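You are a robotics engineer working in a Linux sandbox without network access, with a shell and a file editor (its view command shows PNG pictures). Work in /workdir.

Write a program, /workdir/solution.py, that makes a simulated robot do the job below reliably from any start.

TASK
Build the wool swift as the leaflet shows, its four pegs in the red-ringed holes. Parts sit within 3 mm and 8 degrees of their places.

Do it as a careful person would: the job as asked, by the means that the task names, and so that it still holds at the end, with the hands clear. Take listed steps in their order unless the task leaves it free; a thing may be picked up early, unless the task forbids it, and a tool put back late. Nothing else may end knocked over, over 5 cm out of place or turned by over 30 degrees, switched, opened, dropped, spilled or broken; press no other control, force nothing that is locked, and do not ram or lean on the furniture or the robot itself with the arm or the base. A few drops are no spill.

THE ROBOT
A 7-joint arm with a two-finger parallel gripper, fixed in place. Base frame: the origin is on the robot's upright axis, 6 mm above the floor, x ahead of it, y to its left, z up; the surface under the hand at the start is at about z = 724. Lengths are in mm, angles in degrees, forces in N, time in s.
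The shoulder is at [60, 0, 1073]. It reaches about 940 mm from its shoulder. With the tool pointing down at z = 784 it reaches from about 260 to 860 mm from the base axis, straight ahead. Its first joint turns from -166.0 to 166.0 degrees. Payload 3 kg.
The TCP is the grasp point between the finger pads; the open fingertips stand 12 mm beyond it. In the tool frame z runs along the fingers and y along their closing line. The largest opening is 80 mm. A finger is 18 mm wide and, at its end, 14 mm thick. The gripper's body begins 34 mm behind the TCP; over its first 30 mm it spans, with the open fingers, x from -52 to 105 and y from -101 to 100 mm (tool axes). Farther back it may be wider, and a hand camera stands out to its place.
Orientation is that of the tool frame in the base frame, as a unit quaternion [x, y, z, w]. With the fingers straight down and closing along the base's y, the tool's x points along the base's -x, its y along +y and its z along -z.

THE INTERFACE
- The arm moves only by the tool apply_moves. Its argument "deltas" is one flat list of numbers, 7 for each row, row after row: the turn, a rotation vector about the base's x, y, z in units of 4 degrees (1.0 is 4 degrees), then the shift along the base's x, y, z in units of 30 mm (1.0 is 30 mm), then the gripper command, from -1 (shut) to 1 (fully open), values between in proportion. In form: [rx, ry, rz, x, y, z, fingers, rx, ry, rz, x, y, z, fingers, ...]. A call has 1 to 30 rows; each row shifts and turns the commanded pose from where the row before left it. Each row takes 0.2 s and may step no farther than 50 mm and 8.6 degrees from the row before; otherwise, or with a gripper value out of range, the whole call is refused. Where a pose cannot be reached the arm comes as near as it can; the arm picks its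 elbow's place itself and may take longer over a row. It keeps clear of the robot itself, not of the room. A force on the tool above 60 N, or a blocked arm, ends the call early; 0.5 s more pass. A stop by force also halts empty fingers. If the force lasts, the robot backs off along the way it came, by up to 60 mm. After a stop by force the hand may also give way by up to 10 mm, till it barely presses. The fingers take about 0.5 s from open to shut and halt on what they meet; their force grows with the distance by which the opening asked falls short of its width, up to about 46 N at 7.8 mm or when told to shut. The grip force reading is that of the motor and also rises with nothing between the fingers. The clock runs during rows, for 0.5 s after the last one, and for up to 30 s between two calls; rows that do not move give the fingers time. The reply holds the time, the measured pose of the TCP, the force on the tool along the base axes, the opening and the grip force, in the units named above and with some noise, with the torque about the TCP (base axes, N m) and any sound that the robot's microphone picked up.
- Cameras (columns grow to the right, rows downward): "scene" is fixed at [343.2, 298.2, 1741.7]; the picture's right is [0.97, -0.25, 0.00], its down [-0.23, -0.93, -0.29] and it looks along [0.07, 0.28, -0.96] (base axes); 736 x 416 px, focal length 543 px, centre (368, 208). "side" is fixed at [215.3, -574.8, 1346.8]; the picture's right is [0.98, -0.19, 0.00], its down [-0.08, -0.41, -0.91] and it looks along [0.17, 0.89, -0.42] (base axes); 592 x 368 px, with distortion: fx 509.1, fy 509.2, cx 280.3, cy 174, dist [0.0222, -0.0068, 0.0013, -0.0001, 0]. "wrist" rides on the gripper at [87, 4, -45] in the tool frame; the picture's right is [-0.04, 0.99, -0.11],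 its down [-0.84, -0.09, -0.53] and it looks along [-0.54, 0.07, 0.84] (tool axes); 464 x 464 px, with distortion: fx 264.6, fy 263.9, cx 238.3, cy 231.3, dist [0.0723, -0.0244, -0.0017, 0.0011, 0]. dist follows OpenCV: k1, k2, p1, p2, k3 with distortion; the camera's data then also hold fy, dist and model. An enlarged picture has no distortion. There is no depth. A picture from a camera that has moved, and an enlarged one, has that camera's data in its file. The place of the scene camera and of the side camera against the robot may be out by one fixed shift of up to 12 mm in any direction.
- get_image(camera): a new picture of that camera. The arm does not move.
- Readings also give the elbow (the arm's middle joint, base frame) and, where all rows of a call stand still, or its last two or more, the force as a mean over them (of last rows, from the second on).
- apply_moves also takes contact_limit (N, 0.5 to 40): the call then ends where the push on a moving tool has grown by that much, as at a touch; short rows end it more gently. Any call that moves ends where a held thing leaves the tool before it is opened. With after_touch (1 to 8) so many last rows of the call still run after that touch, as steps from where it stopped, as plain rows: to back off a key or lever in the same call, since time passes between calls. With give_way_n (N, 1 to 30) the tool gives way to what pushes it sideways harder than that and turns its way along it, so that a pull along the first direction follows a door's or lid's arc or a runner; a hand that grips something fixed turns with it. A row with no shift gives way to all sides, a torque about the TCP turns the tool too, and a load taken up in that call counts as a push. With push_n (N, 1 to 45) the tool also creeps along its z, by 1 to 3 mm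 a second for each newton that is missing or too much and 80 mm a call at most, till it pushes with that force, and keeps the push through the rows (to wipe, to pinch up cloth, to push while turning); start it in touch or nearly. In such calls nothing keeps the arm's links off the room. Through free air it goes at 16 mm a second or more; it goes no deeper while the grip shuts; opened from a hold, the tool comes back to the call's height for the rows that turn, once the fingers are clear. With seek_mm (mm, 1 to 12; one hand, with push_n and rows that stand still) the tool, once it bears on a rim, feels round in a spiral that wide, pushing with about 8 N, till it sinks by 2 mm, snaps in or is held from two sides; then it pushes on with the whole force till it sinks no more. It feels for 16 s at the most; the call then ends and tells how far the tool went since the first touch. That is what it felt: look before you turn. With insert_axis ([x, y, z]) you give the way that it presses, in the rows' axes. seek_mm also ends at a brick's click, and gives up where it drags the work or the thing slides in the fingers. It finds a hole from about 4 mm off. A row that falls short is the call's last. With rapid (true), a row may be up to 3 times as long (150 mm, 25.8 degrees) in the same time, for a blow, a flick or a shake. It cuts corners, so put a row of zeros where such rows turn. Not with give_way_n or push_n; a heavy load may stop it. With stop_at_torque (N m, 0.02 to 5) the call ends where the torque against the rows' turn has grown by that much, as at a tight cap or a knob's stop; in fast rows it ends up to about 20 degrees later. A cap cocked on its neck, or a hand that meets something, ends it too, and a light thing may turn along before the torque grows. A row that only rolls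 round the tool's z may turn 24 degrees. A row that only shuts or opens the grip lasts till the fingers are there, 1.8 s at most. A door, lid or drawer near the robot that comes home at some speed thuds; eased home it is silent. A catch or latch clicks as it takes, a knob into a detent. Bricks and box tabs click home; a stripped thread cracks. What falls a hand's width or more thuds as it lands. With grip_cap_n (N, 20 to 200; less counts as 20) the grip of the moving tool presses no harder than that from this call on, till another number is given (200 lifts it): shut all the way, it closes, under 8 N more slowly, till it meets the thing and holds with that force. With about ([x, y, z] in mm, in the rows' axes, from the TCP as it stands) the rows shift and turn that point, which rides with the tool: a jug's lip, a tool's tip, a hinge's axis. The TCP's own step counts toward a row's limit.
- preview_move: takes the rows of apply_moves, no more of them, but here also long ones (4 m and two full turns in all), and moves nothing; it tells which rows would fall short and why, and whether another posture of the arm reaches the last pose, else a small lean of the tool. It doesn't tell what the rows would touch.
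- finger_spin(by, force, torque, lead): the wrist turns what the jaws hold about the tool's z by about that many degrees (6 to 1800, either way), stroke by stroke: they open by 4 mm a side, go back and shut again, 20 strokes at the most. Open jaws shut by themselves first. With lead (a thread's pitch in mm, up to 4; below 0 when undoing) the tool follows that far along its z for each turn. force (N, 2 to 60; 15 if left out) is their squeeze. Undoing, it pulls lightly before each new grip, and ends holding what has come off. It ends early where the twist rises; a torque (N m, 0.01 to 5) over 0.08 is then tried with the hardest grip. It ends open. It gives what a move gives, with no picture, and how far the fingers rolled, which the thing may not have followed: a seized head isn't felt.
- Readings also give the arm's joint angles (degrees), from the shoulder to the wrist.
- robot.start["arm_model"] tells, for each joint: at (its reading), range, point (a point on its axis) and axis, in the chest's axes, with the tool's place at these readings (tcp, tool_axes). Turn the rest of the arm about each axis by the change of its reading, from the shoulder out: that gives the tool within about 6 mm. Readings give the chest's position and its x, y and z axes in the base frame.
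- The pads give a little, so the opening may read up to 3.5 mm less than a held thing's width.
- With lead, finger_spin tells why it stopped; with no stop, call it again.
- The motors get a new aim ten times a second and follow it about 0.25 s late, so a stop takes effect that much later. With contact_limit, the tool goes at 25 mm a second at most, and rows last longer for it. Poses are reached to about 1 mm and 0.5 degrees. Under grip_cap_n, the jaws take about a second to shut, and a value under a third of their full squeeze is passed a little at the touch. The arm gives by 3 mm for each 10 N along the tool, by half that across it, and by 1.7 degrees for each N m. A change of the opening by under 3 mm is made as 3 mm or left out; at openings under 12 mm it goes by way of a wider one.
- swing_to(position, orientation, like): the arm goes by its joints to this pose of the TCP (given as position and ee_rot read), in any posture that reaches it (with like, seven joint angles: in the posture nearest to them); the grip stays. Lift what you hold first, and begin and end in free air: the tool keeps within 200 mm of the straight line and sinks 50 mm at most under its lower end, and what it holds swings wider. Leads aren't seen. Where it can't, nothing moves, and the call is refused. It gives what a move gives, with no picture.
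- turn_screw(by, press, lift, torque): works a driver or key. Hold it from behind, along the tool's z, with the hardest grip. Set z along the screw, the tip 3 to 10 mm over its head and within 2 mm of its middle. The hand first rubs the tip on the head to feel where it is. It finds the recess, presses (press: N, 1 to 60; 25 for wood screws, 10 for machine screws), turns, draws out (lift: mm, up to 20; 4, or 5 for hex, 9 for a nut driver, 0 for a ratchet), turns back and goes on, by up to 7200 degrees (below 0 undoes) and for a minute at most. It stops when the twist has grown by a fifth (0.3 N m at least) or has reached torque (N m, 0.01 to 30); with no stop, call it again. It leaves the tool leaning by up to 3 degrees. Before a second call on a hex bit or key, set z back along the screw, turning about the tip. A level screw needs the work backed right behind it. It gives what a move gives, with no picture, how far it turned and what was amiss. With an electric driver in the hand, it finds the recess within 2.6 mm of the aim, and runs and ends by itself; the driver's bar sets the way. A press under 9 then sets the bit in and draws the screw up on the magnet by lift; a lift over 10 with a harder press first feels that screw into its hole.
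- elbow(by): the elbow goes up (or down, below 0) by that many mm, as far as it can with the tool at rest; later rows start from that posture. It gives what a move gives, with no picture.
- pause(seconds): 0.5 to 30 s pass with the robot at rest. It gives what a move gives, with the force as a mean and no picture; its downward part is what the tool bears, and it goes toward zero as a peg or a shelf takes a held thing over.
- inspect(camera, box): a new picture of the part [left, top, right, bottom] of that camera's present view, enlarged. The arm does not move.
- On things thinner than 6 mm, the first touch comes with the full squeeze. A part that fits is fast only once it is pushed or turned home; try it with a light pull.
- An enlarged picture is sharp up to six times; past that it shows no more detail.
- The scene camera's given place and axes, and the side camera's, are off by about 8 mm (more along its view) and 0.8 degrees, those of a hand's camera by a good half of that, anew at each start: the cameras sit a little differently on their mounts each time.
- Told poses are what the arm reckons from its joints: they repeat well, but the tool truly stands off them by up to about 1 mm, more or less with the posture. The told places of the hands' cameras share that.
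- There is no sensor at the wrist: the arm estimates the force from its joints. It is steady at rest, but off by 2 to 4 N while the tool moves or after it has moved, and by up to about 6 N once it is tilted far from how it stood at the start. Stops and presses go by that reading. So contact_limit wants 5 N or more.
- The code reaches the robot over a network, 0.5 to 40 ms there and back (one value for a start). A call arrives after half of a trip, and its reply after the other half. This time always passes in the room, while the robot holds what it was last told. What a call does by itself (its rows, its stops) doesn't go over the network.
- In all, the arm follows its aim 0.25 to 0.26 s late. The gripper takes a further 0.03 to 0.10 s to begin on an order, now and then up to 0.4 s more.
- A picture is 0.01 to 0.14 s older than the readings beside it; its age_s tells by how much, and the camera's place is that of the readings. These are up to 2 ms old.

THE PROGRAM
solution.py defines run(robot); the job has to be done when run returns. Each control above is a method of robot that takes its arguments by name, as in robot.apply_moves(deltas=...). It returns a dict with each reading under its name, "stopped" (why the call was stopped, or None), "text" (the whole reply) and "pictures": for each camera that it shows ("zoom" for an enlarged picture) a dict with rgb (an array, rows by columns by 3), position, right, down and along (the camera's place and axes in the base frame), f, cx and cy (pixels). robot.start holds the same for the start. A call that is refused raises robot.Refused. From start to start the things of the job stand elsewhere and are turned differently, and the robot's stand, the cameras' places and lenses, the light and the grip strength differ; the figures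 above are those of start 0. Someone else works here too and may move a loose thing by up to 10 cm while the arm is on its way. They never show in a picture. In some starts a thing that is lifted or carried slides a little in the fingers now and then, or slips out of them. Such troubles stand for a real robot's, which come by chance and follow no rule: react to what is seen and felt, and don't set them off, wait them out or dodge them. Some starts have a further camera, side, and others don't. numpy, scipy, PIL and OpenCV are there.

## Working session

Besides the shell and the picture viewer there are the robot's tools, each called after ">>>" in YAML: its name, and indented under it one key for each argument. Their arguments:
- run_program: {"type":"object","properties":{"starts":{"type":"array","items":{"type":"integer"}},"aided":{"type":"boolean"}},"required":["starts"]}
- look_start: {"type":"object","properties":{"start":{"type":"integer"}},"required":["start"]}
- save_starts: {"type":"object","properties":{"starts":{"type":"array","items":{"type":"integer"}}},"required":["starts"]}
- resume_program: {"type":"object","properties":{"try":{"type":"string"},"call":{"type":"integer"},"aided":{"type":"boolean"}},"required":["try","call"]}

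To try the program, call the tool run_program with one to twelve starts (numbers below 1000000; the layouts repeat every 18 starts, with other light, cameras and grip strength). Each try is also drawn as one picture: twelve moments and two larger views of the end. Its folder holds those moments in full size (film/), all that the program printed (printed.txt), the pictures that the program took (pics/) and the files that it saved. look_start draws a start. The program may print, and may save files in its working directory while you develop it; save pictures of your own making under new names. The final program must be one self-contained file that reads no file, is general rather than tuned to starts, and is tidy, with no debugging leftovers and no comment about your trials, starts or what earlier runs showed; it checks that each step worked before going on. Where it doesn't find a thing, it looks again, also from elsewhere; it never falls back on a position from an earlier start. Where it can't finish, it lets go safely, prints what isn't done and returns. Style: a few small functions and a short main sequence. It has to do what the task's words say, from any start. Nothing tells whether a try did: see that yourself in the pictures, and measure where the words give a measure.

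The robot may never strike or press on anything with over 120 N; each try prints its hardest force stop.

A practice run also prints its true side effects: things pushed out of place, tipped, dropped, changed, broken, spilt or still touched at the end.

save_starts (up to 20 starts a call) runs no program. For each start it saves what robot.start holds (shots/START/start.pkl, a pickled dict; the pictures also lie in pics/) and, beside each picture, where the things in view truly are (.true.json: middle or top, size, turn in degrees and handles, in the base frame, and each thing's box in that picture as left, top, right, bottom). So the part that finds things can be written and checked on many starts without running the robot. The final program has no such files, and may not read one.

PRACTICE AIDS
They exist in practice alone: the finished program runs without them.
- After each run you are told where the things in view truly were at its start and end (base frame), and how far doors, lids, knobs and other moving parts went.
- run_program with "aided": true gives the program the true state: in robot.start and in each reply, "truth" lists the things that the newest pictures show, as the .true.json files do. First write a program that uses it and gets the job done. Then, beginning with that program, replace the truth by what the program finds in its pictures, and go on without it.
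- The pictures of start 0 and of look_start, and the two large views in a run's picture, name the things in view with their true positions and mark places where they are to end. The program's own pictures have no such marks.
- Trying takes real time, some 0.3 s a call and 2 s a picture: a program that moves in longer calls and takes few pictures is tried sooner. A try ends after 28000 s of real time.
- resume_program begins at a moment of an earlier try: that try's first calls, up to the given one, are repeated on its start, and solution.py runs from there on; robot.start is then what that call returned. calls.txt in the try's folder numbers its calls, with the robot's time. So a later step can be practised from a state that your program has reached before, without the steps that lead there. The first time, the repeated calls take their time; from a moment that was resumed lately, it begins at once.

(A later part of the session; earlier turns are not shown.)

```bash
cd /workdir && ls && cat build.sh && wc -l src/*.py && cat src/b_hand.py
```

```text
__pycache__
base.py
build.sh
dbg.py
dev.py
ed.py
inj.py
lg.sh
mont.py
pics
res.sh
runs
safe_1.py
safe_2.py
sh.py
shots
sm.sh
sol.py
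solution.py
src
src_v1
src_v2
src_v3
src_v4
src_v5
src_v6
src_v7
src_v8
src_v9
start0
stub.py
t1.py
t10.py
t11.py
t12.py
t13.py
t14.py
t15.py
t16.py
t17.py
t18.py
t19.py
t2.py
t20.py
t21.py
t22.py
t23.py
t24.py
t25.py
t26.py
t27.py
t28.py
t29.py
t3.py
t30.py
t31.py
t32.py
t33.py
t34.py
t35.py
t36.py
t37.py
t38.py
t4.py
t40.py
t41.py
t42.py
t43.py
t5.py
t6.py
t7.py
t8.py
t9.py
vf.py
#!/bin/bash
cd /workdir; cat src/[a-z]_*.py > sol.py; python3 -c "import sol"
  448 src/a_vision.py
  179 src/b_hand.py
   99 src/c_find.py
  394 src/d_bench.py
  192 src/e_plan.py
  296 src/f_work.py
   96 src/g_run.py
 1704 total


# ---------------------------------------------------------------- the hand

PALM = (cuboid((-34, -102, -107), (34, 102, -33)),)
FITTINGS = (cuboid((-54, -24, -107), (-34, 24, -50)), cuboid((34, -14, -107), (70, 16, -55)),
            cuboid((70, -20, -75), (108, 26, -31)), cuboid((-55, -105, -260), (55, 105, -107)))
UPPER_LINK, FOREARM = 327, 393
TIPPING = 13
WRIST = Shape("wrist", (cuboid((-50, -50, -50), (50, 50, 50)),))


@lru_cache(maxsize=None)
def gripper(opening, whole=True):
    """The fingers, which thicken away from their tips, and the palm; if whole, with the camera and the flange."""
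    finger = [cuboid((-half, opening / 2, z0), (half, opening / 2 + thick, z1))
              for half, thick, z0, z1 in ((9.5, 15, -8, 12), (11, 27, -34, -8))]
    return Shape("gripper", (*finger, *(solid * [1, -1, 1] for solid in finger), *PALM, *FITTINGS * whole))


class Hand:
    """The arm, its gripper and its camera.

    `aim` is the commanded pose, `held` the held thing in the tool frame, `last_held` where a thing was last held.
    """

    def __init__(self, robot):
        self.robot, self.fix, self.opening = robot, np.zeros(6), 80.0
        self.held, self.last_held, self.fell_short = None, None, False
        self.note(robot.start)
        self.aim = self.pose
        self.lens = View(robot.start["pictures"]["wrist"], np.zeros(6))
        self.mount = self.pose.inv() @ self.lens.told
        self.shoulder = np.add(robot.start["chest position"], robot.start["arm_model"]["point"][0])

    def note(self, reply):
        self.pose = Pose(np.array(reply["position"], float), Rotation.from_quat(reply["ee_rot"]).as_matrix())
        self.width, self.force, self.stopped = reply["width"], np.array(reply["force"]), reply["stopped"]
        self.joints = reply["joint angles"]

    def bulk(self, pose, whole=True):
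        """The gripper, what it holds and, if whole, the wrist, with the tool at this pose."""
        held = [self.held.at(pose @ self.held.pose)] if self.held else []
        return [Thing(gripper(round(self.width), whole), pose, 1.0), *held, *[self.wrist(pose)] * whole]

    @property
    def holds_lath(self):
        return bool(self.held) and self.held.shape in LATHS

    def dipped(self, pose):
        """A held lath as it would hang, with the tool at this pose, if it tipped between the pads."""
        return [self.held.at(pose.pitched(-TIPPING) @ self.held.pose)] if self.holds_lath else []

    def wrist(self, pose):
        """The end of the forearm, which lies beside the flange on the shoulder's side."""
        flange, along = pose(-207 * Z), pose.R[:, 2]
        back = -bearing(self.azimuth(flange))
        return Thing(WRIST, Pose(flange + 88 * unit(back - (back @ along) * along), pose.R), 1.0)

    def azimuth(self, point):
        return heading(point - self.shoulder)

    def twist(self, pose):
        """The tool's turn against the arm's plane, counted through the wrist's range, and its lean."""
        x, y, z, w = Rotation.from_matrix(pose.R @ DOWN).as_quat()
        yaw = 2 * np.degrees(np.arctan2(z, w))
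        return wrap(yaw - self.azimuth(pose.p) - 45) + 45, rotvec(pose.R @ DOWN @ turn(-yaw * Z))

    def wrist_angles(self, pose):
        """The wrist's bend, from the forearm down to the fingers, and its roll, with the arm in its plane."""
        reach, along = self.wrist(pose).pose.p - self.shoulder, pose.R[:, 2]
        far, ahead = np.linalg.norm(reach), bearing(heading(reach))
        droop = np.arccos(min((FOREARM ** 2 + far ** 2 - UPPER_LINK ** 2) / (2 * FOREARM * far), 1))
        slope = np.arcsin(reach[2] / far) - droop - np.radians(12)
        forearm, twist = (np.cos(slope) * ahead + np.sin(slope) * Z) @ pose.R, self.twist(pose)[0]
        bend = 90 + np.degrees(slope - np.arctan2(along @ ahead, -along[2]))
        return bend, twist + wrap(heading(forearm) - twist, 180)

    def slack(self, pose):
        """How far a pose lies inside what the arm reaches with ease: outwards, inwards and in the wrist's roll."""
        wrist, (bend, roll) = self.wrist(pose).pose.p, self.wrist_angles(pose)
        return np.array([706 - np.linalg.norm(wrist - self.shoulder),
                         min(apart(wrist, self.shoulder) - 162, 2 * (bend + 20)),
                         95 - max(abs(roll - 45), abs(self.twist(pose)[0] - 45)) / 2 - max(pose.tilt - 25, 0)])

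    def awkwardness(self, pose):
        """A small price on a nearly straight or far-rolled wrist, and on jaws that are not level."""
        bend, roll = self.wrist_angles(pose)
        return np.exp(1 - bend / 10) + abs(roll - 20) / 2000 + 10 * pose.R[2, 1] ** 2

    def path(self, start, goal, step):
        """Poses along a straight line to the goal, turning the way that the wrist can go."""
        (twist0, lean0), (twist1, lean1) = self.twist(start), self.twist(goal)
        yaw0, wound = twist0 + self.azimuth(start.p), wrap(twist0 + self.joints[6]) - self.joints[6]
        spin = twist1 - wound + wrap(self.azimuth(goal.p) - self.azimuth(start.p))
        spin = wrap(spin) if abs(wrap(twist1 - twist0)) < 18 else spin
        count = 1 + int(max(np.linalg.norm(goal.p - start.p) / step, (abs(spin) + np.linalg.norm(lean1 - lean0)) / 7.5))
        return [Pose(start.p + t * (goal.p - start.p),
                     turn(lean0 + t * (lean1 - lean0)) @ turn((yaw0 + t * spin) * Z) @ DOWN)
                for t in np.linspace(0, 1, count + 1)]

    def send(self, rows, **options):
        deltas = [float(value) for row in rows for value in (*row, self.opening / 40 - 1)]
        width = self.width
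        self.note(self.robot.apply_moves(deltas=deltas, **options))
        if np.any(rows) or self.stopped:
            self.aim = self.pose
        if self.held:
            self.last_held = self.pose(self.held.middle)
        if self.held and self.width < 3:
            name, self.held = self.held.shape.name, None
            raise Setback(f"the {name} slipped out of the fingers")
        if self.held and abs(self.width - width) > 0.8:
            raise Setback(f"the {self.held.shape.name} has shifted in the fingers")

    def push(self, goal, step, **options):
        """Goes straight to the goal, or as far as the call gets."""
        poses = self.path(self.aim, goal, step)
        rows = [np.r_[rotvec(b.R @ a.R.T) / 4, (b.p - a.p) / 30] for a, b in zip(poses, poses[1:])] + [np.zeros(6)]
        for first in range(0, len(rows), 30):
            self.send(rows[first:first + 30], **options)
            if self.stopped or not self.is_at(poses[:first + 31][-1], 8):
                return
        if self.is_at(goal, 3):
            miss = goal.inv() @ self.pose
            self.aim = goal.stepped(0.35 * np.r_[miss.p, rotvec(miss.R)])

    def is_at(self, goal, within):
        return np.linalg.norm(goal.p - self.pose.p) < within and np.linalg.norm(rotvec(goal.R @ self.pose.R.T)) < within

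    def move(self, goal, step=40, **options):
        if not self.is_at(goal, 0.3):
            self.push(goal, step, **options)
        self.fell_short = not self.is_at(goal, 4)
        if self.fell_short:
            raise Setback(f"the arm did not get to {goal.p.round()} ({self.stopped})")

    def settle(self, goal):
        """Takes out the last level millimetre that a move has left."""
        for _ in range(3):
            if apart(goal.p, self.pose.p) > 0.5:
                self.send([np.r_[0, 0, 0, (goal.p - self.pose.p)[:2] / 30, 0], np.zeros(6)])

    @property
    def wound(self):
        """How far the upper arm or the forearm has turned out of the arm's plane."""
        return max(abs(self.joints[2]), abs(self.joints[4]))

    def unwind(self, goal):
        """Swings to a pose high above the table, with the arm back in its plane; if refused, goes there first."""
        like = [float(self.azimuth(goal.p)), 0, 0, 110, 0, 70, -float(self.twist(goal)[0])]
        orientation = Rotation.from_matrix(goal.R).as_quat().tolist()
        for _ in range(2):
            with suppress(self.robot.Refused):
                self.note(self.robot.swing_to(position=goal.p.tolist(), orientation=orientation, like=like))
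                self.aim = self.pose
                return
            self.push(goal, 25)

    def grip(self, opening):
        if opening != self.opening:
            self.opening = float(opening)
            self.send([np.zeros(6)] * 2)

    def box_round(self, points, margin):
        """The square of the camera's picture that shows these points."""
        pixels, depth = self.lens.project(points, (self.pose @ self.mount).stepped(self.fix))
        pixels = np.clip(pixels, 0, self.lens.extent)
        pad = margin * self.lens.f / max(depth.mean(), 30)
        half = np.clip(np.ptp(pixels, axis=0).max() / 2 + pad, min(self.lens.extent) / 10, min(self.lens.extent) / 2)
        middle = np.clip((pixels.min(0) + pixels.max(0)) / 2, half, self.lens.extent - half)
        return [*(middle - half), *(middle + half)]

    def look(self, points=None, margin=15, screens=()):
        """A picture, enlarged on the points. The fingers, the held thing and the screens count as in the way."""
        box = [0, 0, *self.lens.extent] if points is None else self.box_round(np.atleast_2d(points), margin)
        view = View(self.robot.inspect(camera="wrist", box=[float(side) for side in box])["pictures"]["zoom"], self.fix)
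        view.screens = [*self.bulk(view.told @ self.mount.inv(), whole=False), *screens]
        return view
```

```bash
cd /workdir && cat src/f_work.py
```

```text
# ---------------------------------------------------------------- taking parts

SEEN = 0.45


def sight(bench, thing, tool):
    """Looks at a loose part from above its grasp and notes just where it is."""
    if thing.lying:
        ahead = bench.hand.azimuth(thing.middle) + 30
        tool = downward(thing.middle, ahead + wrap(heading(thing.pose.R[:, 2]) - ahead, 180))
    bench.travel(bench.stand(tool.moved((110 if thing.shape in LATHS else 60) * Z)))
    bench.hand.grip(80)
    seen = fit([bench.look(thing.points(), 25)], thing, thing.play(3, 0.2, 1))
    bench.forget(thing)
    if seen.support < (SEEN / 2 if thing.lying else SEEN):
        raise Setback(f"the {thing.shape.name} is not where it was")
    bench.loose.append(seen)
    return seen


def fit_ends(view, part, spread):
    """A fit whose support counts the spindle's two ends as much as its sides, which fit wherever it has slid to."""
    part = fit([view], part, spread)
    if part.shape is not SPINDLE or not part.support:
        return part
    strength, jacobian, _ = measure([view], part, 2)
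    ends = np.average(nearest_edges(strength)[1], weights=unit(jacobian[:, :3])[:, 2] ** 2)
    return replace(part, support=(part.support + ends) / 2)


def fit_held(view):
    """Fits the held part: it lies about as it did, unless it has clearly slid down or swung between the pads."""
    fingers, thing = view.screens
    seen = fit_ends(view, thing, [2, 0.5, 1.5, 0.3, 1, 0.3] if thing.shape in LATHS else [1.5, 0.5, 1.5, 0.3, 0.3, 0])
    swing = 1.2 if fingers.pose.tilt > 40 else 0.2
    spreads = {SPINDLE: [0.5, 0.5, 3, swing, swing, 0], PEG: [1, 0.5, 4, 1.5, 4, 0], DISC: [5, 0.5, 4, 3, 5, 0]}
    poses = [thing.pose.moved(-drop * Z) for drop in (1, 8, 16) if seen.support < 0.8]
    slid = [fit_ends(view, replace(thing, pose=pose, pivot=level(pose.inv()(fingers.pose.p))),
                     spreads.get(thing.shape, [6, 0.5, 4, 0.5, 6, 0.5])) for pose in poses]
    return max([seen, *slid], key=lambda part: part.support + 0.08 * (part is seen))


def regard_held(bench):
    """Sees how an upright part lies in the fingers."""
    hand = bench.hand
    before = hand.held.at(hand.pose @ hand.held.pose)
    if before.lying:
        return
    view = hand.look(before.points()[apart(before.points(), hand.pose(35 * X)) < 70])
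    seen = fit_held(view)
    tipped = hand.holds_lath and (before.pose.inv() @ seen.pose).tilt > TIPPING
    if seen.support >= SEEN:
        hand.held = hand.held.at(view.screens[0].pose.inv() @ seen.pose)
    if (seen.support < SEEN or tipped) and not bench.shifting:
        bench.shifting = True
        raise Setback(f"the {seen.shape.name} does not lie in the fingers as it should")


def clasp(bench, thing, tool):
    """Brings the fingers down round a part and shuts them on it."""
    hand = bench.hand
    hand.grip(opening_for(thing, tool))
    bench.travel(tool.moved(35 * unit(Z - tool.R[2, 1] * tool.R[:, 1])))
    bench.forget(thing)
    hand.move(tool, 4, contact_limit=10)
    hand.grip(0)
    if not 0.6 * thing.shape.width - 1 < hand.width < span(thing, tool) + 2:
        let_go(hand, thing)
        raise Setback(f"the fingers missed the {thing.shape.name}")


def let_go(hand, thing):
    hand.held = None
    hand.grip(opening_for(thing, hand.pose))
    hand.move(hand.pose.moved(40 * Z), 8)


def slide(bench, lath, tool, place):
    """Takes hold of a lath, slides it towards a place and lets go; tells where it got to."""
    hand, goal = bench.hand, place @ lath.pose.inv() @ tool
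    clasp(bench, lath, tool)
    hand.push(goal, 5, contact_limit=15)
    if not hand.stopped:
        hand.settle(goal)
    moved = lath.at(hand.pose @ tool.inv() @ lath.pose)
    let_go(hand, lath)
    return moved


def make_room(bench, thing):
    """Slides aside what keeps the hand from a part."""
    cost, lath, tool, place = min(ways_to_make_room(bench, thing), key=lambda way: way[0], default=[np.inf] * 4)
    bench.forget(thing)
    if cost >= IMPOSSIBLE:
        raise Setback(f"there is no room to take and fit the {thing.shape.name}")
    bench.astray = lath in bench.built
    moved = slide(bench, lath, tool, place)
    if bench.astray:
        bench.follow(lath, moved)


def grasp(bench, thing, tool):
    """Shuts the fingers on a loose part and lifts it."""
    hand = bench.hand
    clasp(bench, thing, tool)
    spin = 0 if thing.shape in LATHS or thing.lying else heading(tool.R[:, 1] @ thing.pose.R) - 90
    inside = replace(thing, pose=hand.pose.inv() @ thing.pose.spun(spin), sunk=-1.0)
    hand.held = inside.at(inside.pose.moved(-inside.middle[1] * Y))
    hand.move(tool.moved(30 * Z), 6, contact_limit=20)


def take(bench, goal):
    """Picks up the part that is to go to the goal, or to a better place first if it lies awkwardly or may lean."""
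    seen = sight(bench, *plan_step(bench, bench.loose, bench.built, goal, bench.loose)[1:])
    cost, bench.home, tool = plan_step(bench, bench.loose, bench.built, goal, [seen])
    hemmed_in = not beside([seen], bench.tops(set(bench.parts()) - {seen}), 10).all()
    bench.shifting = (seen.lying and hemmed_in) or (cost >= IMPOSSIBLE and (seen.lying or seen.shape in LATHS))
    if bench.shifting:
        cost, bench.home, tool = plan_shift(bench, seen, goal)
    if cost < IMPOSSIBLE:
        bench.home_tool = bench.home.pose @ seen.pose.inv() @ tool
        grasp(bench, seen if bench.shifting else bench.home, tool)
    else:
        make_room(bench, seen)


# ---------------------------------------------------------------- fitting parts

ENTRY = {BASE_BAR: 2, CROSS_BAR: 20, SPINDLE: 17, DISC: 51, LOWER_ARM: 31, UPPER_ARM: 31, PEG: TENON}
BEARERS = ((), (0,), (0, 1), (0, 1), (0, 1), (4,), (4,), (4,), (5,), (5,))
PROBES = np.vstack([np.zeros(3), 1.8 * bearing(np.arange(0.0, 360, 72)), 4 * bearing(np.arange(20.0, 360, 40))])


def place_of(bench, index):
    """Where the part of this step belongs, by what is built; the arms are free to turn."""
    anchor = bench.built[4 if index > 4 else 0].pose if bench.built else bench.site
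    return swift_at(anchor.lifted_to(bench.z), bench.size)[index]


def ringed_hole(views, arm, side):
    """The middle of the red-ringed hole at one end of an arm, as a distance along it."""
    def greenness_round(at):
        ring = arm.points(circle(9, arm.shape.height, side * at))
        tones = [sample(view.green, view.project(ring[None])[0])[0][view.sees(ring, 3, arm.tag)] for view in views]
        return np.concatenate([*tones, [0.0]]).mean()
    return side * min(PEG_HOLES, key=greenness_round)


def refit(bench, views, bearers):
    """Finds built laths again in new pictures; of two crossed ones, each tells the shift across it."""
    for index in bearers:
        thing = bench.built[index]
        seen = fit(views, thing, [3 * (len(bearers) == 1), 3, 0.3, 0.2, 0.2, 1.5])
        if seen.support >= SEEN:
            bench.follow(thing, seen)
        elif index == bearers[0] or len(measure(views, thing, 1)[0]) > 40:
            bench.astray = True
            raise Setback(f"the {thing.shape.name} is not where it was put")


def seat(bench, views, index):
    """Where the part of this step belongs, by the pictures of the laths that bear it, and where it enters."""
    refit(bench, views, BEARERS[index])
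    bearer, goal = bench.built[BEARERS[index][0]], place_of(bench, index)
    if goal.shape is PEG:
        side = np.sign(bearer.pose.inv()(goal.pose.p)[0])
        goal = goal.at(bearer.pose @ level(bench.size * np.array([ringed_hole(views, bearer, side), 0, 18 - TENON])))
    if goal.shape in (DISC, LOWER_ARM):
        leaning = fit(views, bench.built[2], [0.7, 0.7, 0, 2, 2, 0])
        if leaning.support >= SEEN:
            return goal, leaning.top - goal.pose.p
    return goal, ENTRY[goal.shape] * bench.size * Z


def from_both_sides(bench, tool, point):
    views = []
    for side in (-65, 65):
        bench.travel(bench.stand(tool.stepped([-20, side, 0, 0, 0, 0])))
        if bench.hand.holds_lath:
            regard_held(bench)
        views.append(bench.look(point, 80))
    return views


def tool_for(bench, goal):
    """The tool pose that puts the held part at the goal."""
    return easiest(bench, goal, bench.hand.held.pose.inv(), bench.tops(), bench.tops(bench.loose))[1]


def lower(bench, goal, entry):
    """Lowers the held part to the goal, feeling round if it catches; `entry` leads from there to where it enters."""
    hand = bench.hand
    bench.travel(bench.stand(tool_for(bench, goal).moved(entry + 16 * Z)))
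    regard_held(bench)
    tool = tool_for(bench, goal)
    for probe in PROBES:
        hand.move(tool.moved(probe + entry + 4 * Z), 10)
        hand.settle(tool.moved(probe + entry))
        hand.push(tool.moved(probe / 2 - (0 if goal.shape is PEG or goal.lying else 1.5) * Z), 2, contact_limit=7)
        if hand.pose.p[2] < tool.p[2] + 4:
            hand.settle(tool.moved(probe / 2))
            return let_go(hand, goal)
        hand.move(hand.pose.lifted_to(tool.p[2] + entry[2] + 8), 5)
    raise Setback(f"the {goal.shape.name} did not go in")


def put_down(bench):
    """Sets the held part down in the place that was noted for it; a lath, on whatever has come to lie there.

    What may roll, tip or lie askew is looked for anew.
    """
    hand, home = bench.hand, bench.home
    bench.shifting = True
    if hand.holds_lath:
        regard_held(bench)
        bench.travel(bench.stand(bench.home_tool.moved(90 * Z)))
        hand.push(bench.home_tool, 4, contact_limit=15)
        return let_go(hand, home)
    lower(bench, home, max(home.sunk + 2, 2) * Z)
    if not home.lying:
        bench.loose.append(home)


def check_part(bench, views, index):
    """Sees whether the newest part sits in its place; if not, it counts as loose again."""
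    thing = bench.built[index]
    with suppress(Setback):
        refit(bench, views, BEARERS[index])
        thing = bench.built[index]
        seen = fit(views, thing, [2, 2, 2, 1.5, 1.5, 1.5 if thing.shape in LATHS else 0])
        if seen.support >= SEEN and not index:
            return bench.follow(thing, seen)
        if seen.support >= SEEN and misfit(seen, thing) <= 2.5:
            return
        bench.loose += [seen] * (seen.support >= SEEN)
    del bench.built[index]
    raise Setback(f"the {thing.shape.name} does not sit in its place")


def fit_in(bench):
    """Looks at the held part's seat, lowers the part into it, and looks whether it sits right."""
    hand, index = bench.hand, len(bench.built)
    goal, entry = place_of(bench, index), ENTRY[PARTS[index]] * bench.size * Z
    regard_held(bench)
    if index:
        tool = tool_for(bench, goal).moved(entry + 20 * Z)
        goal, entry = seat(bench, from_both_sides(bench, tool, goal.pose.p + entry / 2), index)
    lower(bench, goal, entry)
    bench.built.append(goal)
    hand.grip(80)
    check_part(bench, from_both_sides(bench, hand.pose.backed(40), goal.middle), index)


def find_swift(bench):
    """Looks for what is built so far from high up, after it was not where it had been."""
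    key = top_lath(bench.built)
    views = bench.look_from(key.top, [(spin, (0, side, 280), 350) for spin, side in ((-40, 90), (40, -90))])
    points = grid(key.pose.p, 400, 4, key.top[2] - 8)
    strips = lath_strips(greenness(views, points) < WOOD_TONE, points, key.shape, key.size, 5)
    moves = [(strip.p - key.pose.p, wrap(strip.yaw - key.pose.yaw, 180)) for _, strip in strips]
    most_spin = 90 if key.shape in (BASE_BAR, LOWER_ARM) else 45
    guesses = [key.at(key.pose.moved(shift * [1, 1, 0]).spun(spin) @ level(along * X)) for shift, spin in moves
               for along in range(-60, 61, 20) if apart(shift, 0) < 160 and abs(spin) <= most_spin]
    plain = replace(key.shape, rims=key.shape.rims[1:])
    seen = narrow_down(views, [replace(guess, shape=plain) for guess in (key, *guesses)], [8, 5, 0, 0, 0, 3])
    if seen.support < SEEN:
        raise Setback("what was built is not to be found")
    bench.follow(key, seen)
    bench.astray = False


def off_centre(bench):
    """The way from the middle of the arms to the middle of the foot, as seen from three sides."""
    views = bench.look_from(bench.built[3].top, ROUND_ABOUT, bench.built[3:])
    refit(bench, views, (4,))
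    middle = bench.built[0].pose
    guesses = [Thing(FOOT, middle.spun(spin), bench.size) for spin in range(0, 90, 6)]
    foot = narrow_down(views, guesses, [2, 2, 0.3, 0, 0, 2])
    if foot.support < SEEN:
        raise Setback("the foot is not to be seen under the arms")
    return (foot.pose.p - middle.p) * [1, 1, 0]


def centre_arms(bench):
    """The spindle has play in its holes; if the arms have come to sit off the middle, slides them back."""
    for _ in range(3):
        way = off_centre(bench)
        arm = top_lath(bench.built)
        place = arm.pose.moved(way)
        cost, tool = plan_grasp(bench, arm, [], bench.built, arm.at(place), holds(arm))
        if np.linalg.norm(way) < 1.6 or cost >= IMPOSSIBLE:
            return
        bench.follow(arm, slide(bench, arm, tool, place))
        bench.hand.grip(80)
```

```bash
cd /workdir && cat src/g_run.py; cat src/d_bench.py
```

```text
# ---------------------------------------------------------------- the job

TRIES_PER_STEP = 14


@contextmanager
def weathering(bench):
    """Reports a setback or a refused move and lets the program go on."""
    try:
        yield
    except (Setback, bench.hand.robot.Refused) as setback:
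        print(f"Setback: {setback}")


def fetch(bench):
    """Takes the part for the next step into the hand, unless it sits in its place already."""
    if bench.missing():
        take_stock(bench)
    at_hand = [thing for thing in bench.loose if thing.shape is PARTS[len(bench.built)]]
    if not at_hand or (bench.missing() and not bench.built):
        raise Setback("not found: " + ", ".join(shape.name for shape in bench.missing()))
    if not bench.built:
        bench.site = choose_site(bench)
    goal = place_of(bench, len(bench.built))
    nearest = min(at_hand, key=lambda thing: misfit(thing, goal))
    if misfit(nearest, goal) < 1.5:
        bench.forget(nearest)
        bench.built.append(goal)
    else:
        take(bench, goal)


def work(bench):
    """Works at the next step of the leaflet; a lath left in the hand by a setback is laid down to free the view."""
    hand = bench.hand
    if hand.wound > 60 or hand.fell_short:
        bench.rise()
    if hand.holds_lath:
        put_down(bench)
    if bench.astray:
        find_swift(bench)
    if not hand.held:
        fetch(bench)
    if hand.held and bench.shifting:
        put_down(bench)
    elif hand.held:
        fit_in(bench)


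def start_afresh(bench):
    """Empties the hand and forgets where the loose parts are, so that all is looked at anew."""
    if bench.hand.held:
        put_down(bench)
    bench.rise()
    if len(bench.built) == 1:
        bench.built = []
    bench.loose, bench.astray = [], bool(bench.built)


def withdraw(bench):
    """Sets down whatever is still held and takes the hand up, clear of everything."""
    hand = bench.hand
    with weathering(bench):
        if hand.held:
            put_down(bench)
    with weathering(bench):
        if hand.held:
            hand.push(hand.pose.lifted_to(bench.z + 12), 3, contact_limit=7)
            let_go(hand, hand.held.at(hand.pose @ hand.held.pose))
    with weathering(bench):
        bench.rise()


def build(bench):
    """Goes through the leaflet's steps, trying each anew after a setback, and checks the whole at the end."""
    tries = Counter()
    while (step := len(bench.built)) < len(PARTS):
        tries[step] += 1
        if tries[step] > TRIES_PER_STEP:
            return
        with weathering(bench):
            if tries[step] % 5 == 0:
                start_afresh(bench)
            work(bench)
    with weathering(bench):
        centre_arms(bench)


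def run(robot):
    bench = Bench(Hand(robot))
    build(bench)
    withdraw(bench)
    undone = [shape.name for shape in PARTS[len(bench.built):]]
    print("Not fitted: " + ", ".join(undone) if undone else "The wool swift is built.")


# ---------------------------------------------------------------- the bench

def tops_of(things):
    """Points spread over things, to keep clear of."""
    return np.vstack([np.zeros((0, 3)), *(thing.points(thing.shape.points * scale)
                                          for thing in things for scale in (1, [1, 0.33, 1]))])


def gaps(tool, things, tops):
    """For each box of these things that ride on the tool: its gap to the tops when it is lowered into place."""
    sides = bearing(heading(tool.R[:, 1]) + np.arange(0.0, 360, 90))
    normals = np.vstack([sides, -Z, tool.R.T[::2] * np.where(tool.R[2, ::2, None] > 0, -1, 1)])
    extents, beyond = (np.vstack([thing.corners() for thing in things]) @ normals.T).max(1), normals @ tops.T
    beyond = beyond[:, (beyond < extents.max(0)[:, None] + 40).all(0)]
    return reduce(np.maximum, (row - extent[:, None] for row, extent in zip(beyond, extents.T))).min(1, initial=40)


def carried(stack, lath, place):
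    """Where stacked parts get to when one lath among them slides to a place; the arms turn without the foot."""
    old, new = (level(pose.p, pose.yaw).lifted_to(0) for pose in (lath.pose, place))
    turning = PARTS if lath.shape in BARS else (*ARMS, PEG)
    return [part.at(new @ old.inv() @ part.pose if part.shape in turning else part.pose.moved(new.p - old.p))
            for part in stack]


def top_lath(stack):
    return [part for part in stack if part.shape in LATHS][-1]


class Bench:
    """What is known of the table: its height and edge, fixed things, and the loose and the built parts.

    The height `z` and the parts' `size` are rough guesses until they have been measured.
    """

    def __init__(self, hand):
        self.hand, self.z, self.size = hand, 728.0, 0.97
        self.loose, self.built = [], []
        self.site = self.home = self.home_tool = None
        self.calibrated = self.astray = self.shifting = False
        self.fixed = self.edge = self.area = self.tried = np.zeros((0, 3))

    def parts(self):
        return self.loose + self.built

    def tops(self, things=None):
        return np.vstack([self.fixed, tops_of(self.parts() if things is None else things)])

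    def missing(self):
        known = [thing.shape for thing in (*self.parts(), self.hand.held) if thing]
        return list((Counter(PARTS) - Counter(known)).elements())

    def follow(self, old, new):
        """A built lath was seen elsewhere; the rest has moved with it."""
        self.built = carried(self.built, old, new.pose)

    def forget(self, old):
        self.loose = [thing for thing in self.loose if thing.tag is not old.tag]

    def overhangs(self, thing):
        return cKDTree(self.edge[:, :2]).query(thing.points()[:, :2])[0].min() < 10

    def gap(self, poses, tops):
        return min(gaps(pose, self.hand.bulk(pose), tops).min() for pose in poses)

    def is_free(self, poses, tops):
        """Whether the hand clears the table and the tops at these poses, even if what it holds should tip."""
        dipped = (lath for pose in poses for lath in self.hand.dipped(pose))
        return (self.gap(poses, np.vstack([tops, self.area])) > 14
                and all(gaps(lath.pose, [lath], tops).min() > 4 for lath in dipped))

    def stand(self, pose):
        """The nearest pose to this one that is within reach and clear of everything."""
        tops = self.tops()
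        for _ in range(80):
            outwards, inwards, _ = self.hand.slack(pose)
            ahead = bearing(self.hand.azimuth(pose.p))
            if min(outwards, inwards) < 0:
                pose = pose.moved(8 * np.sign(outwards - inwards) * ahead)
            elif self.gap([pose], tops) < 15:
                pose = pose.moved(8 * (Z if pose.p[2] < self.z + 320 else -ahead))
            else:
                break
        return pose

    def travel(self, goal):
        """Goes to the goal by the lowest way that clears everything: up, across and down."""
        hand, tops = self.hand, self.tops()
        start, end = hand.pose, goal
        if apart(start.p, end.p) > 12 or np.linalg.norm(rotvec(end.R @ start.R.T)) > 6:
            for z in min(start.p[2], end.p[2]) + np.arange(0.0, 500, 10):
                start, end = (pose.lifted_to(max(z, pose.p[2])) for pose in (hand.pose, goal))
                if self.is_free(hand.path(start, end, 12), tops):
                    break
        for pose in (start, end):
            if not hand.is_at(pose, 3) and abs(pose.p[2] - goal.p[2]) + apart(pose.p, goal.p) > 3:
                hand.move(pose, 25 if hand.held else 40)
        hand.move(goal, 25 if hand.held else 40)

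    def rise(self):
        """Takes the hand up, clear of everything, and unwinds the arm there."""
        hand = self.hand
        hand.push(self.stand(hand.pose.lifted_to(max(hand.pose.p[2], self.z + 350))), 40)
        if hand.pose.p[2] < self.z + 250:
            raise Setback(f"the arm did not get up ({hand.stopped})")
        if hand.wound > 45 or hand.pose.tilt > 20 or hand.fell_short:
            yaw = hand.azimuth(hand.pose.p) + np.clip(hand.twist(hand.pose)[0], -90, 180)
            hand.unwind(self.stand(downward(hand.pose.p, yaw)))

    def look(self, points, margin=15):
        return self.hand.look(points, margin, self.parts())

    def look_from(self, point, stands, screens=()):
        """Pictures of a point's surroundings, each by (turn, its place in the tool frame, half width)."""
        views = []
        for spin, place, half in stands:
            pose = downward(point, self.hand.azimuth(point) + spin)
            self.travel(self.stand(pose.stepped([*-np.array(place), 0, 0, 0])))
            views.append(self.hand.look(point, half, screens))
        return views


# ---------------------------------------------------------------- taking stock

CALIBRATION = ((0, (0, 0, 200), 130), (-80, (0, 0, 120), 90), (0, (0, 80, 120), 90), (0, (0, -80, 120), 90),
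               (0, (80, 0, 120), 90), (90, (0, 0, 120), 90), (90, (40, 0, 60), 70), (170, (0, 0, 120), 90),
               (170, (60, 0, 120), 90))
ROUND_ABOUT = tuple((spin, (20, 0, 160), 90) for spin in (-60, 0, 60))
SEARCH = np.vstack([np.zeros(3), 130 * bearing(np.arange(0.0, 360, 60))])
STANCES = ((PEG, 4, 19), (SPINDLE, 4, 22), (DISC, 0, -1), (DISC, 19, -1), (PEG, 42, TENON))
CROWNS = {PEG: (101, 11), SPINDLE: (67, 4), DISC: (19, 21.5)}
PROPPED = ((20, 0), (40, 0), (58, 0), *((rise, side * pitch) for side in (-1, 1)
                                        for rise, pitch in ((12, 4), (24, 8), (44, 12), (60, 16))))
FOUND = 0.55


def survey(bench):
    """Wide pictures from high up, to either side for as long as the table goes on, and of what these leave out."""
    hand, views = bench.hand, {}
    first = hand.azimuth(hand.pose.p)
    bench.rise()
    hand.grip(80)
    for side in (-28, 28):
        for angle in first + side * np.arange(6):
            if angle not in views:
                hand.move(downward(hand.shoulder + 520 * bearing(angle), angle).lifted_to(bench.z + 470))
                if hand.wound > 20:
                    hand.unwind(hand.pose)
                views[angle] = hand.look(screens=bench.built)
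            ahead = np.arange(450, 860, 10)[:, None, None] * bearing(angle + side * np.linspace(0.8, 1.2, 5))
            green = greenness(list(views.values()), level(hand.shoulder).lifted_to(bench.z)(ahead))
            if np.sum(green > TABLE_TONE) < 25:
                break
    return [*views.values(), *look_at_gaps(bench, Chart(bench, list(views.values())))]


def look_at_gaps(bench, chart):
    """Pictures of the table's near side, where the chart has none."""
    near = (apart(chart.points, bench.hand.shoulder) < 550) & beside(bench.built, chart.points, 60)
    for gap in patches(chart.unseen & near, 30)[:2]:
        yield from bench.look_from(chart.points[gap].mean(0), [(0, (70, 0, 450), 900)], bench.built)


class Chart:
    """The table from above, at some height: which cells belong to it, and which look bare, covered or like wood."""

    def __init__(self, bench, views, height=8):
        self.points = grid(bench.hand.shoulder, 1100, 4, bench.z + height)
        green = greenness(views, self.points)
        self.bare = green > TABLE_TONE
        self.table = filled_hull(np.any(patches(ndimage.binary_opening(self.bare, iterations=3), 2500), 0))
        if not self.table.any():
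            raise Setback("the table is not in sight")
        inner = ndimage.binary_erosion(self.table, iterations=3)
        self.covered, self.unseen = inner & (green < TABLE_TONE), inner & np.isnan(green)
        too_broad = ndimage.binary_opening(self.covered, np.ones((3, 3)), iterations=12)
        self.wood = inner & (green < WOOD_TONE) & ~too_broad

    def blobs(self, things):
        """The covered patches that these things do not account for, as points, the largest first."""
        return [self.points[patch] for patch in patches(self.covered & beside(things, self.points, 10), 14)]


def leaflet_tops(blob, shoulder):
    """The leaflet stands like a tent: it slopes up and back from its straight front edge."""
    frames = [level(blob[0], heading(blob.mean(0) - shoulder) + angle) for angle in np.arange(-50.0, 50)]
    depths = [frame.inv()(blob)[:, 0] for frame in frames]
    best = np.argmax([np.sum(depth < np.percentile(depth, 0.5) + 10) for depth in depths])
    front = np.percentile(depths[best], 0.5) - 3
    sides = frames[best].inv()(blob[depths[best] < front + 30])[:, 1]
    return frames[best]([(front + back, side, min(1.2 * back, 290)) for back in np.arange(0, 330, 8)
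                         for side in np.linspace(sides.min() - 3, sides.max() + 3, 36)])


def chart_fixed(bench, chart):
    """Notes the table's edge, walls that may stand round it, the leaflet, and whatever else is no known part."""
    if bench.site:
        return
    shoulder, blobs = bench.hand.shoulder, chart.blobs(bench.parts())
    rim = chart.table & ~ndimage.binary_erosion(chart.table)
    bench.area, bench.edge = chart.points[::5, ::5][chart.table[::5, ::5]], chart.points[rim]
    behind = bench.edge + 40 * unit((bench.edge - shoulder) * [1, 1, 0])
    walls = bench.edge[cKDTree(bench.area).query(behind)[0] > 18]
    height = 115 if {PEG, SPINDLE} & set(bench.missing()) else 18
    bench.fixed = np.vstack([walls[apart(walls, shoulder) > 650][::3] + 600 * Z, *(
        leaflet_tops(blob, shoulder) if len(blob) > 2000 else blob[::3] + height * Z for blob in blobs)])


def feel_table(bench):
    """Finds the table's height by touching a bare spot with the fingertips."""
    hand = bench.hand
    spots = bench.area[np.abs(apart(bench.area, hand.shoulder) - 580) < 80]
    room = cKDTree(np.vstack([bench.tops(), bench.edge, bench.edge - 60 * Z])[:, :2]).query(spots[:, :2])[0]
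    spots = spots[room > min(45, room.max() - 5)]
    tools = [downward(spot, hand.azimuth(spot)).lifted_to(bench.z + 12) for spot in spots]
    tool = max(tools, key=lambda tool: min(bench.gap([tool], bench.tops()), 25) - apart(tool.p, hand.pose.p) / 100)
    bench.travel(tool.moved(120 * Z))
    hand.grip(20)
    hand.move(tool.moved(26 * Z))
    for reach, step in ((52, 2.5), (8, 0.6)):
        hand.push(hand.pose.moved(-reach * Z), step, contact_limit=6)
        if not hand.stopped:
            raise Setback("the table was not felt")
        bench.z = hand.pose.p[2] - 12
        hand.move(hand.pose.moved(4 * Z))
    hand.move(tool.moved(60 * Z))
    hand.grip(80)


def calibrate_on(bench, arm):
    """Measures the camera's mounting and the parts' size on one end of an arm; tells whether that worked."""
    ends = arm.points([[side * 140, 0, arm.shape.height] for side in (-1, 1)])
    end = min(ends, key=lambda end: abs(apart(end, bench.hand.shoulder) - 540))
    views = bench.look_from(end, CALIBRATION[:1])
    arm = best_fit(views, [replace(arm, shape=shape) for shape in ARMS], [10, 10, 10, 0, 0, 2])
    if arm.support > 0.22:
        arm = calibrate(views + bench.look_from(end, CALIBRATION[1:]), arm.at(arm.pose.lifted_to(bench.z)))
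        bench.calibrated = arm.support > 0.7
    if bench.calibrated:
        bench.size = arm.size
    else:
        bench.hand.fix[:] = 0
    return bench.calibrated


def sketch(bench, views):
    """Notes roughly where the laths and the other things are."""
    chart, bench.loose = Chart(bench, views), []
    bench.loose = rough_laths(bench, chart)
    chart_fixed(bench, chart)


def get_bearings(bench, views):
    """Measures the table's height, the camera's mounting and the size of the parts."""
    try:
        sketch(bench, views)
        feel_table(bench)
        sketch(bench, views)
        strips = sorted(bench.loose, key=lambda strip: apart(strip.pose.p, bench.hand.shoulder))
        if not any(calibrate_on(bench, strip) for strip in strips if strip.shape in ARMS):
            raise Setback("the camera could not be measured on an arm")
    finally:
        bench.loose = []


def rough_laths(bench, chart):
    """Strips of wood in the chart that may be the missing arms and bars; they may lie across known parts."""
    wanted, found = [ARMS[0] if shape in ARMS else BARS[0] for shape in bench.missing() if shape in LATHS], []
    known = [part for part in bench.parts() if part.top[2] > chart.points[0, 0, 2] - 35]
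    while wanted:
        wood = np.where(beside(known + found, chart.points, 7), chart.wood, 0.4)
        options = [Thing(shape, pose.lifted_to(bench.z), bench.size, support=score + 0.05 * (shape in ARMS))
                   for shape in set(wanted) for score, pose in lath_strips(wood, chart.points, shape, bench.size, 1)]
        if not options:
            break
        found.append(max(options, key=lambda strip: strip.support))
        wanted.remove(found[-1].shape)
    return found


def note_found(bench, part, least=FOUND):
    new = all(misfit(part, other) > 12 for other in bench.parts() if other.shape.length == part.shape.length)
    if part.support > least and new and part.shape in bench.missing():
        bench.loose.append(part)


def find_laths(bench, chart):
    """Looks closely at each strip of wood to see which lath it is and just how it lies: flat, or propped up."""
    for strip in sorted(rough_laths(bench, chart), key=lambda strip: -bench.hand.azimuth(strip.pose.p)):
        across = wrap(strip.pose.yaw + 90 - bench.hand.azimuth(strip.pose.p), 180)
        views = bench.look_from(strip.top, ((across, (0, 0, 260), 190), (across, (20, 0, 130), 60)))
        kinds = [replace(strip, shape=shape) for shape in LATHS if shape in bench.missing()]
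        part = best_fit(views, kinds, [8, 5, 0.5, 0, 0, 2])
        if part.support < 0.8:
            views += bench.look_from(strip.top, [(across, (-60, side, 180), 130) for side in (-90, 90)])
            kinds = [kind.stepped([0, 0, rise, 0, pitch, 0, 0]) for kind in kinds for rise, pitch in PROPPED]
            part = narrow_down(views, [part, *kinds], [14, 8, 6, 7, 2, 2])
        note_found(bench, part)


def find_standing(bench, views, spot):
    """Looks for pegs, the spindle and the disc by their round tops."""
    for shape, foot, sunk in STANCES:
        (height, radius), count = np.multiply(CROWNS[shape], bench.size), bench.missing().count(shape)
        if count and (foot < 10 or bench.built):
            for score, top in find_circles(views, spot, 80, bench.z + foot + height, radius, count + 3):
                guess = Thing(shape, level(top - height * Z), bench.size, sunk)
                part = fit(views, guess, guess.play(1.5, foot / 30, 0))
                note_found(bench, replace(part, support=(part.support + score) / 2))


def unlike(green, tone):
    """How far, from 0 to 1, each cell differs from a surface of this tone."""
    return np.nan_to_num(np.clip(1.4 * np.abs(green - tone) / -min(TABLE_TONE, 0.4 * tone) - 0.4, 0, 1), nan=0.3)


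def is_borne(bench, rod, floor):
    """Whether a rod can rest at this height: on the table, or with laths under both of its halves."""
    if floor == bench.z:
        return not bench.overhangs(rod)
    laths = [part for part in bench.parts() if abs(part.top[2] - floor) < 3]
    borne = ~beside(laths, np.linspace(rod.pose.p, rod.top, 20), 0)
    return borne[:11].any() and borne[9:].any()


def rod_strips(views, points, shape, size, lath):
    """Strips of a rod's size that have neither the table's colour nor that of a lath close by."""
    green = greenness(views, points)
    wood = green[~beside([lath] if lath else [], points, -4) & ~np.isnan(green)]
    mask = np.minimum(unlike(green, 0), unlike(green, np.median(wood)) if len(wood) else not lath)
    return find_strips(mask, points, shape.height * size, 1.6 * RESTING[shape][0], 2, 1.0)


def lying_rods(bench, views, spot):
    """What may be a missing peg or spindle on its side: in the open, beside a lath or on one.

    Its patch of colour counts more than its outline, as the spindle's edges mirror the table.
    """
    laths = [part for part in bench.parts() if part.shape in LATHS and not beside([part], spot, 100)]
    places = [(None, bench.z), *((lath, floor) for lath in laths for floor in (bench.z, lath.top[2] + 0.6))]
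    for shape, (lath, floor) in product(set(RODS) & set(bench.missing()), places):
        for score, strip in rod_strips(views, grid(spot, 130, 1.5, floor + RESTING[shape][0]), shape, bench.size, lath):
            ways = [laid_down(shape, strip.lifted_to(floor).spun(spin), bench.size) for spin in (0, 180)]
            rod = best_fit(views, ways, ways[0].play(RESTING[shape][0] / 2, 0.2, 1.5))
            if is_borne(bench, rod, floor):
                yield replace(rod, support=score + 0.1 * rod.support)


def tipped_discs(bench, views, spot):
    """What may be the missing disc, leaning on something or standing on its rim."""
    points = grid(spot, 130, 2, bench.z + 20)
    mask = unlike(greenness(views, points), 0) * beside(bench.parts(), points, 3)
    for _, strip in find_strips(mask, points, 40, 20, 3) if DISC in bench.missing() else []:
        poses = [strip.spun(spin).pitched(tilt).backed(10) for spin in range(0, 360, 45) for tilt in (25, 55, 85)]
        yield narrow_down(views, [Thing(DISC, pose, bench.size) for pose in poses], [4, 4, 4, 10, 10, 0])


def find_round_parts(bench, spots, least):
    """Looks at each spot from three sides, till all round parts are found.

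    Fallen ones need the least support given; places that were tried before come later.
    """
    looks = []
    for spot in spots:
        if set(bench.missing()) & set(CROWNS):
            looks.append((bench.look_from(level(spot).lifted_to(bench.z + 48).p, ROUND_ABOUT, bench.parts()), spot))
            find_standing(bench, *looks[-1])
    fallen = [part for look in looks for find in (lying_rods, tipped_discs) for part in find(bench, *look)
              if not bench.site or apart(bench.fixed, part.middle).min(initial=9) > 6]
    for part in sorted(fallen, key=lambda part: 0.1 * np.sum(apart(bench.tried, part.middle) < 30) - part.support):
        note_found(bench, part, least)
    bench.tried = np.vstack([bench.tried, *(part.middle for part in fallen if part in bench.loose)])


def take_stock(bench):
    """Surveys the table and finds the parts whose places are not known."""
    views = survey(bench)
    if not bench.calibrated:
        get_bearings(bench, views)
    chart = Chart(bench, views)
    bench.loose = [thing for thing in bench.loose if chart.bare[~beside([thing], chart.points, 0)].mean() < 0.3]
    chart_fixed(bench, chart)
    for height in (8, 45, 68):
        if set(bench.missing()) & set(LATHS):
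            find_laths(bench, Chart(bench, views, height))
    chart_fixed(bench, chart)
    spots = [(blob.min(0) + blob.max(0)) / 2 for blob in chart.blobs(bench.parts()) if len(blob) < 2000][:8]
    nearby = [] if bench.hand.last_held is None else list(bench.hand.last_held + SEARCH)
    find_round_parts(bench, spots + nearby[:1], 0.85)
    if nearby:
        find_round_parts(bench, nearby + spots, 0.62)
    chart_fixed(bench, chart)
```

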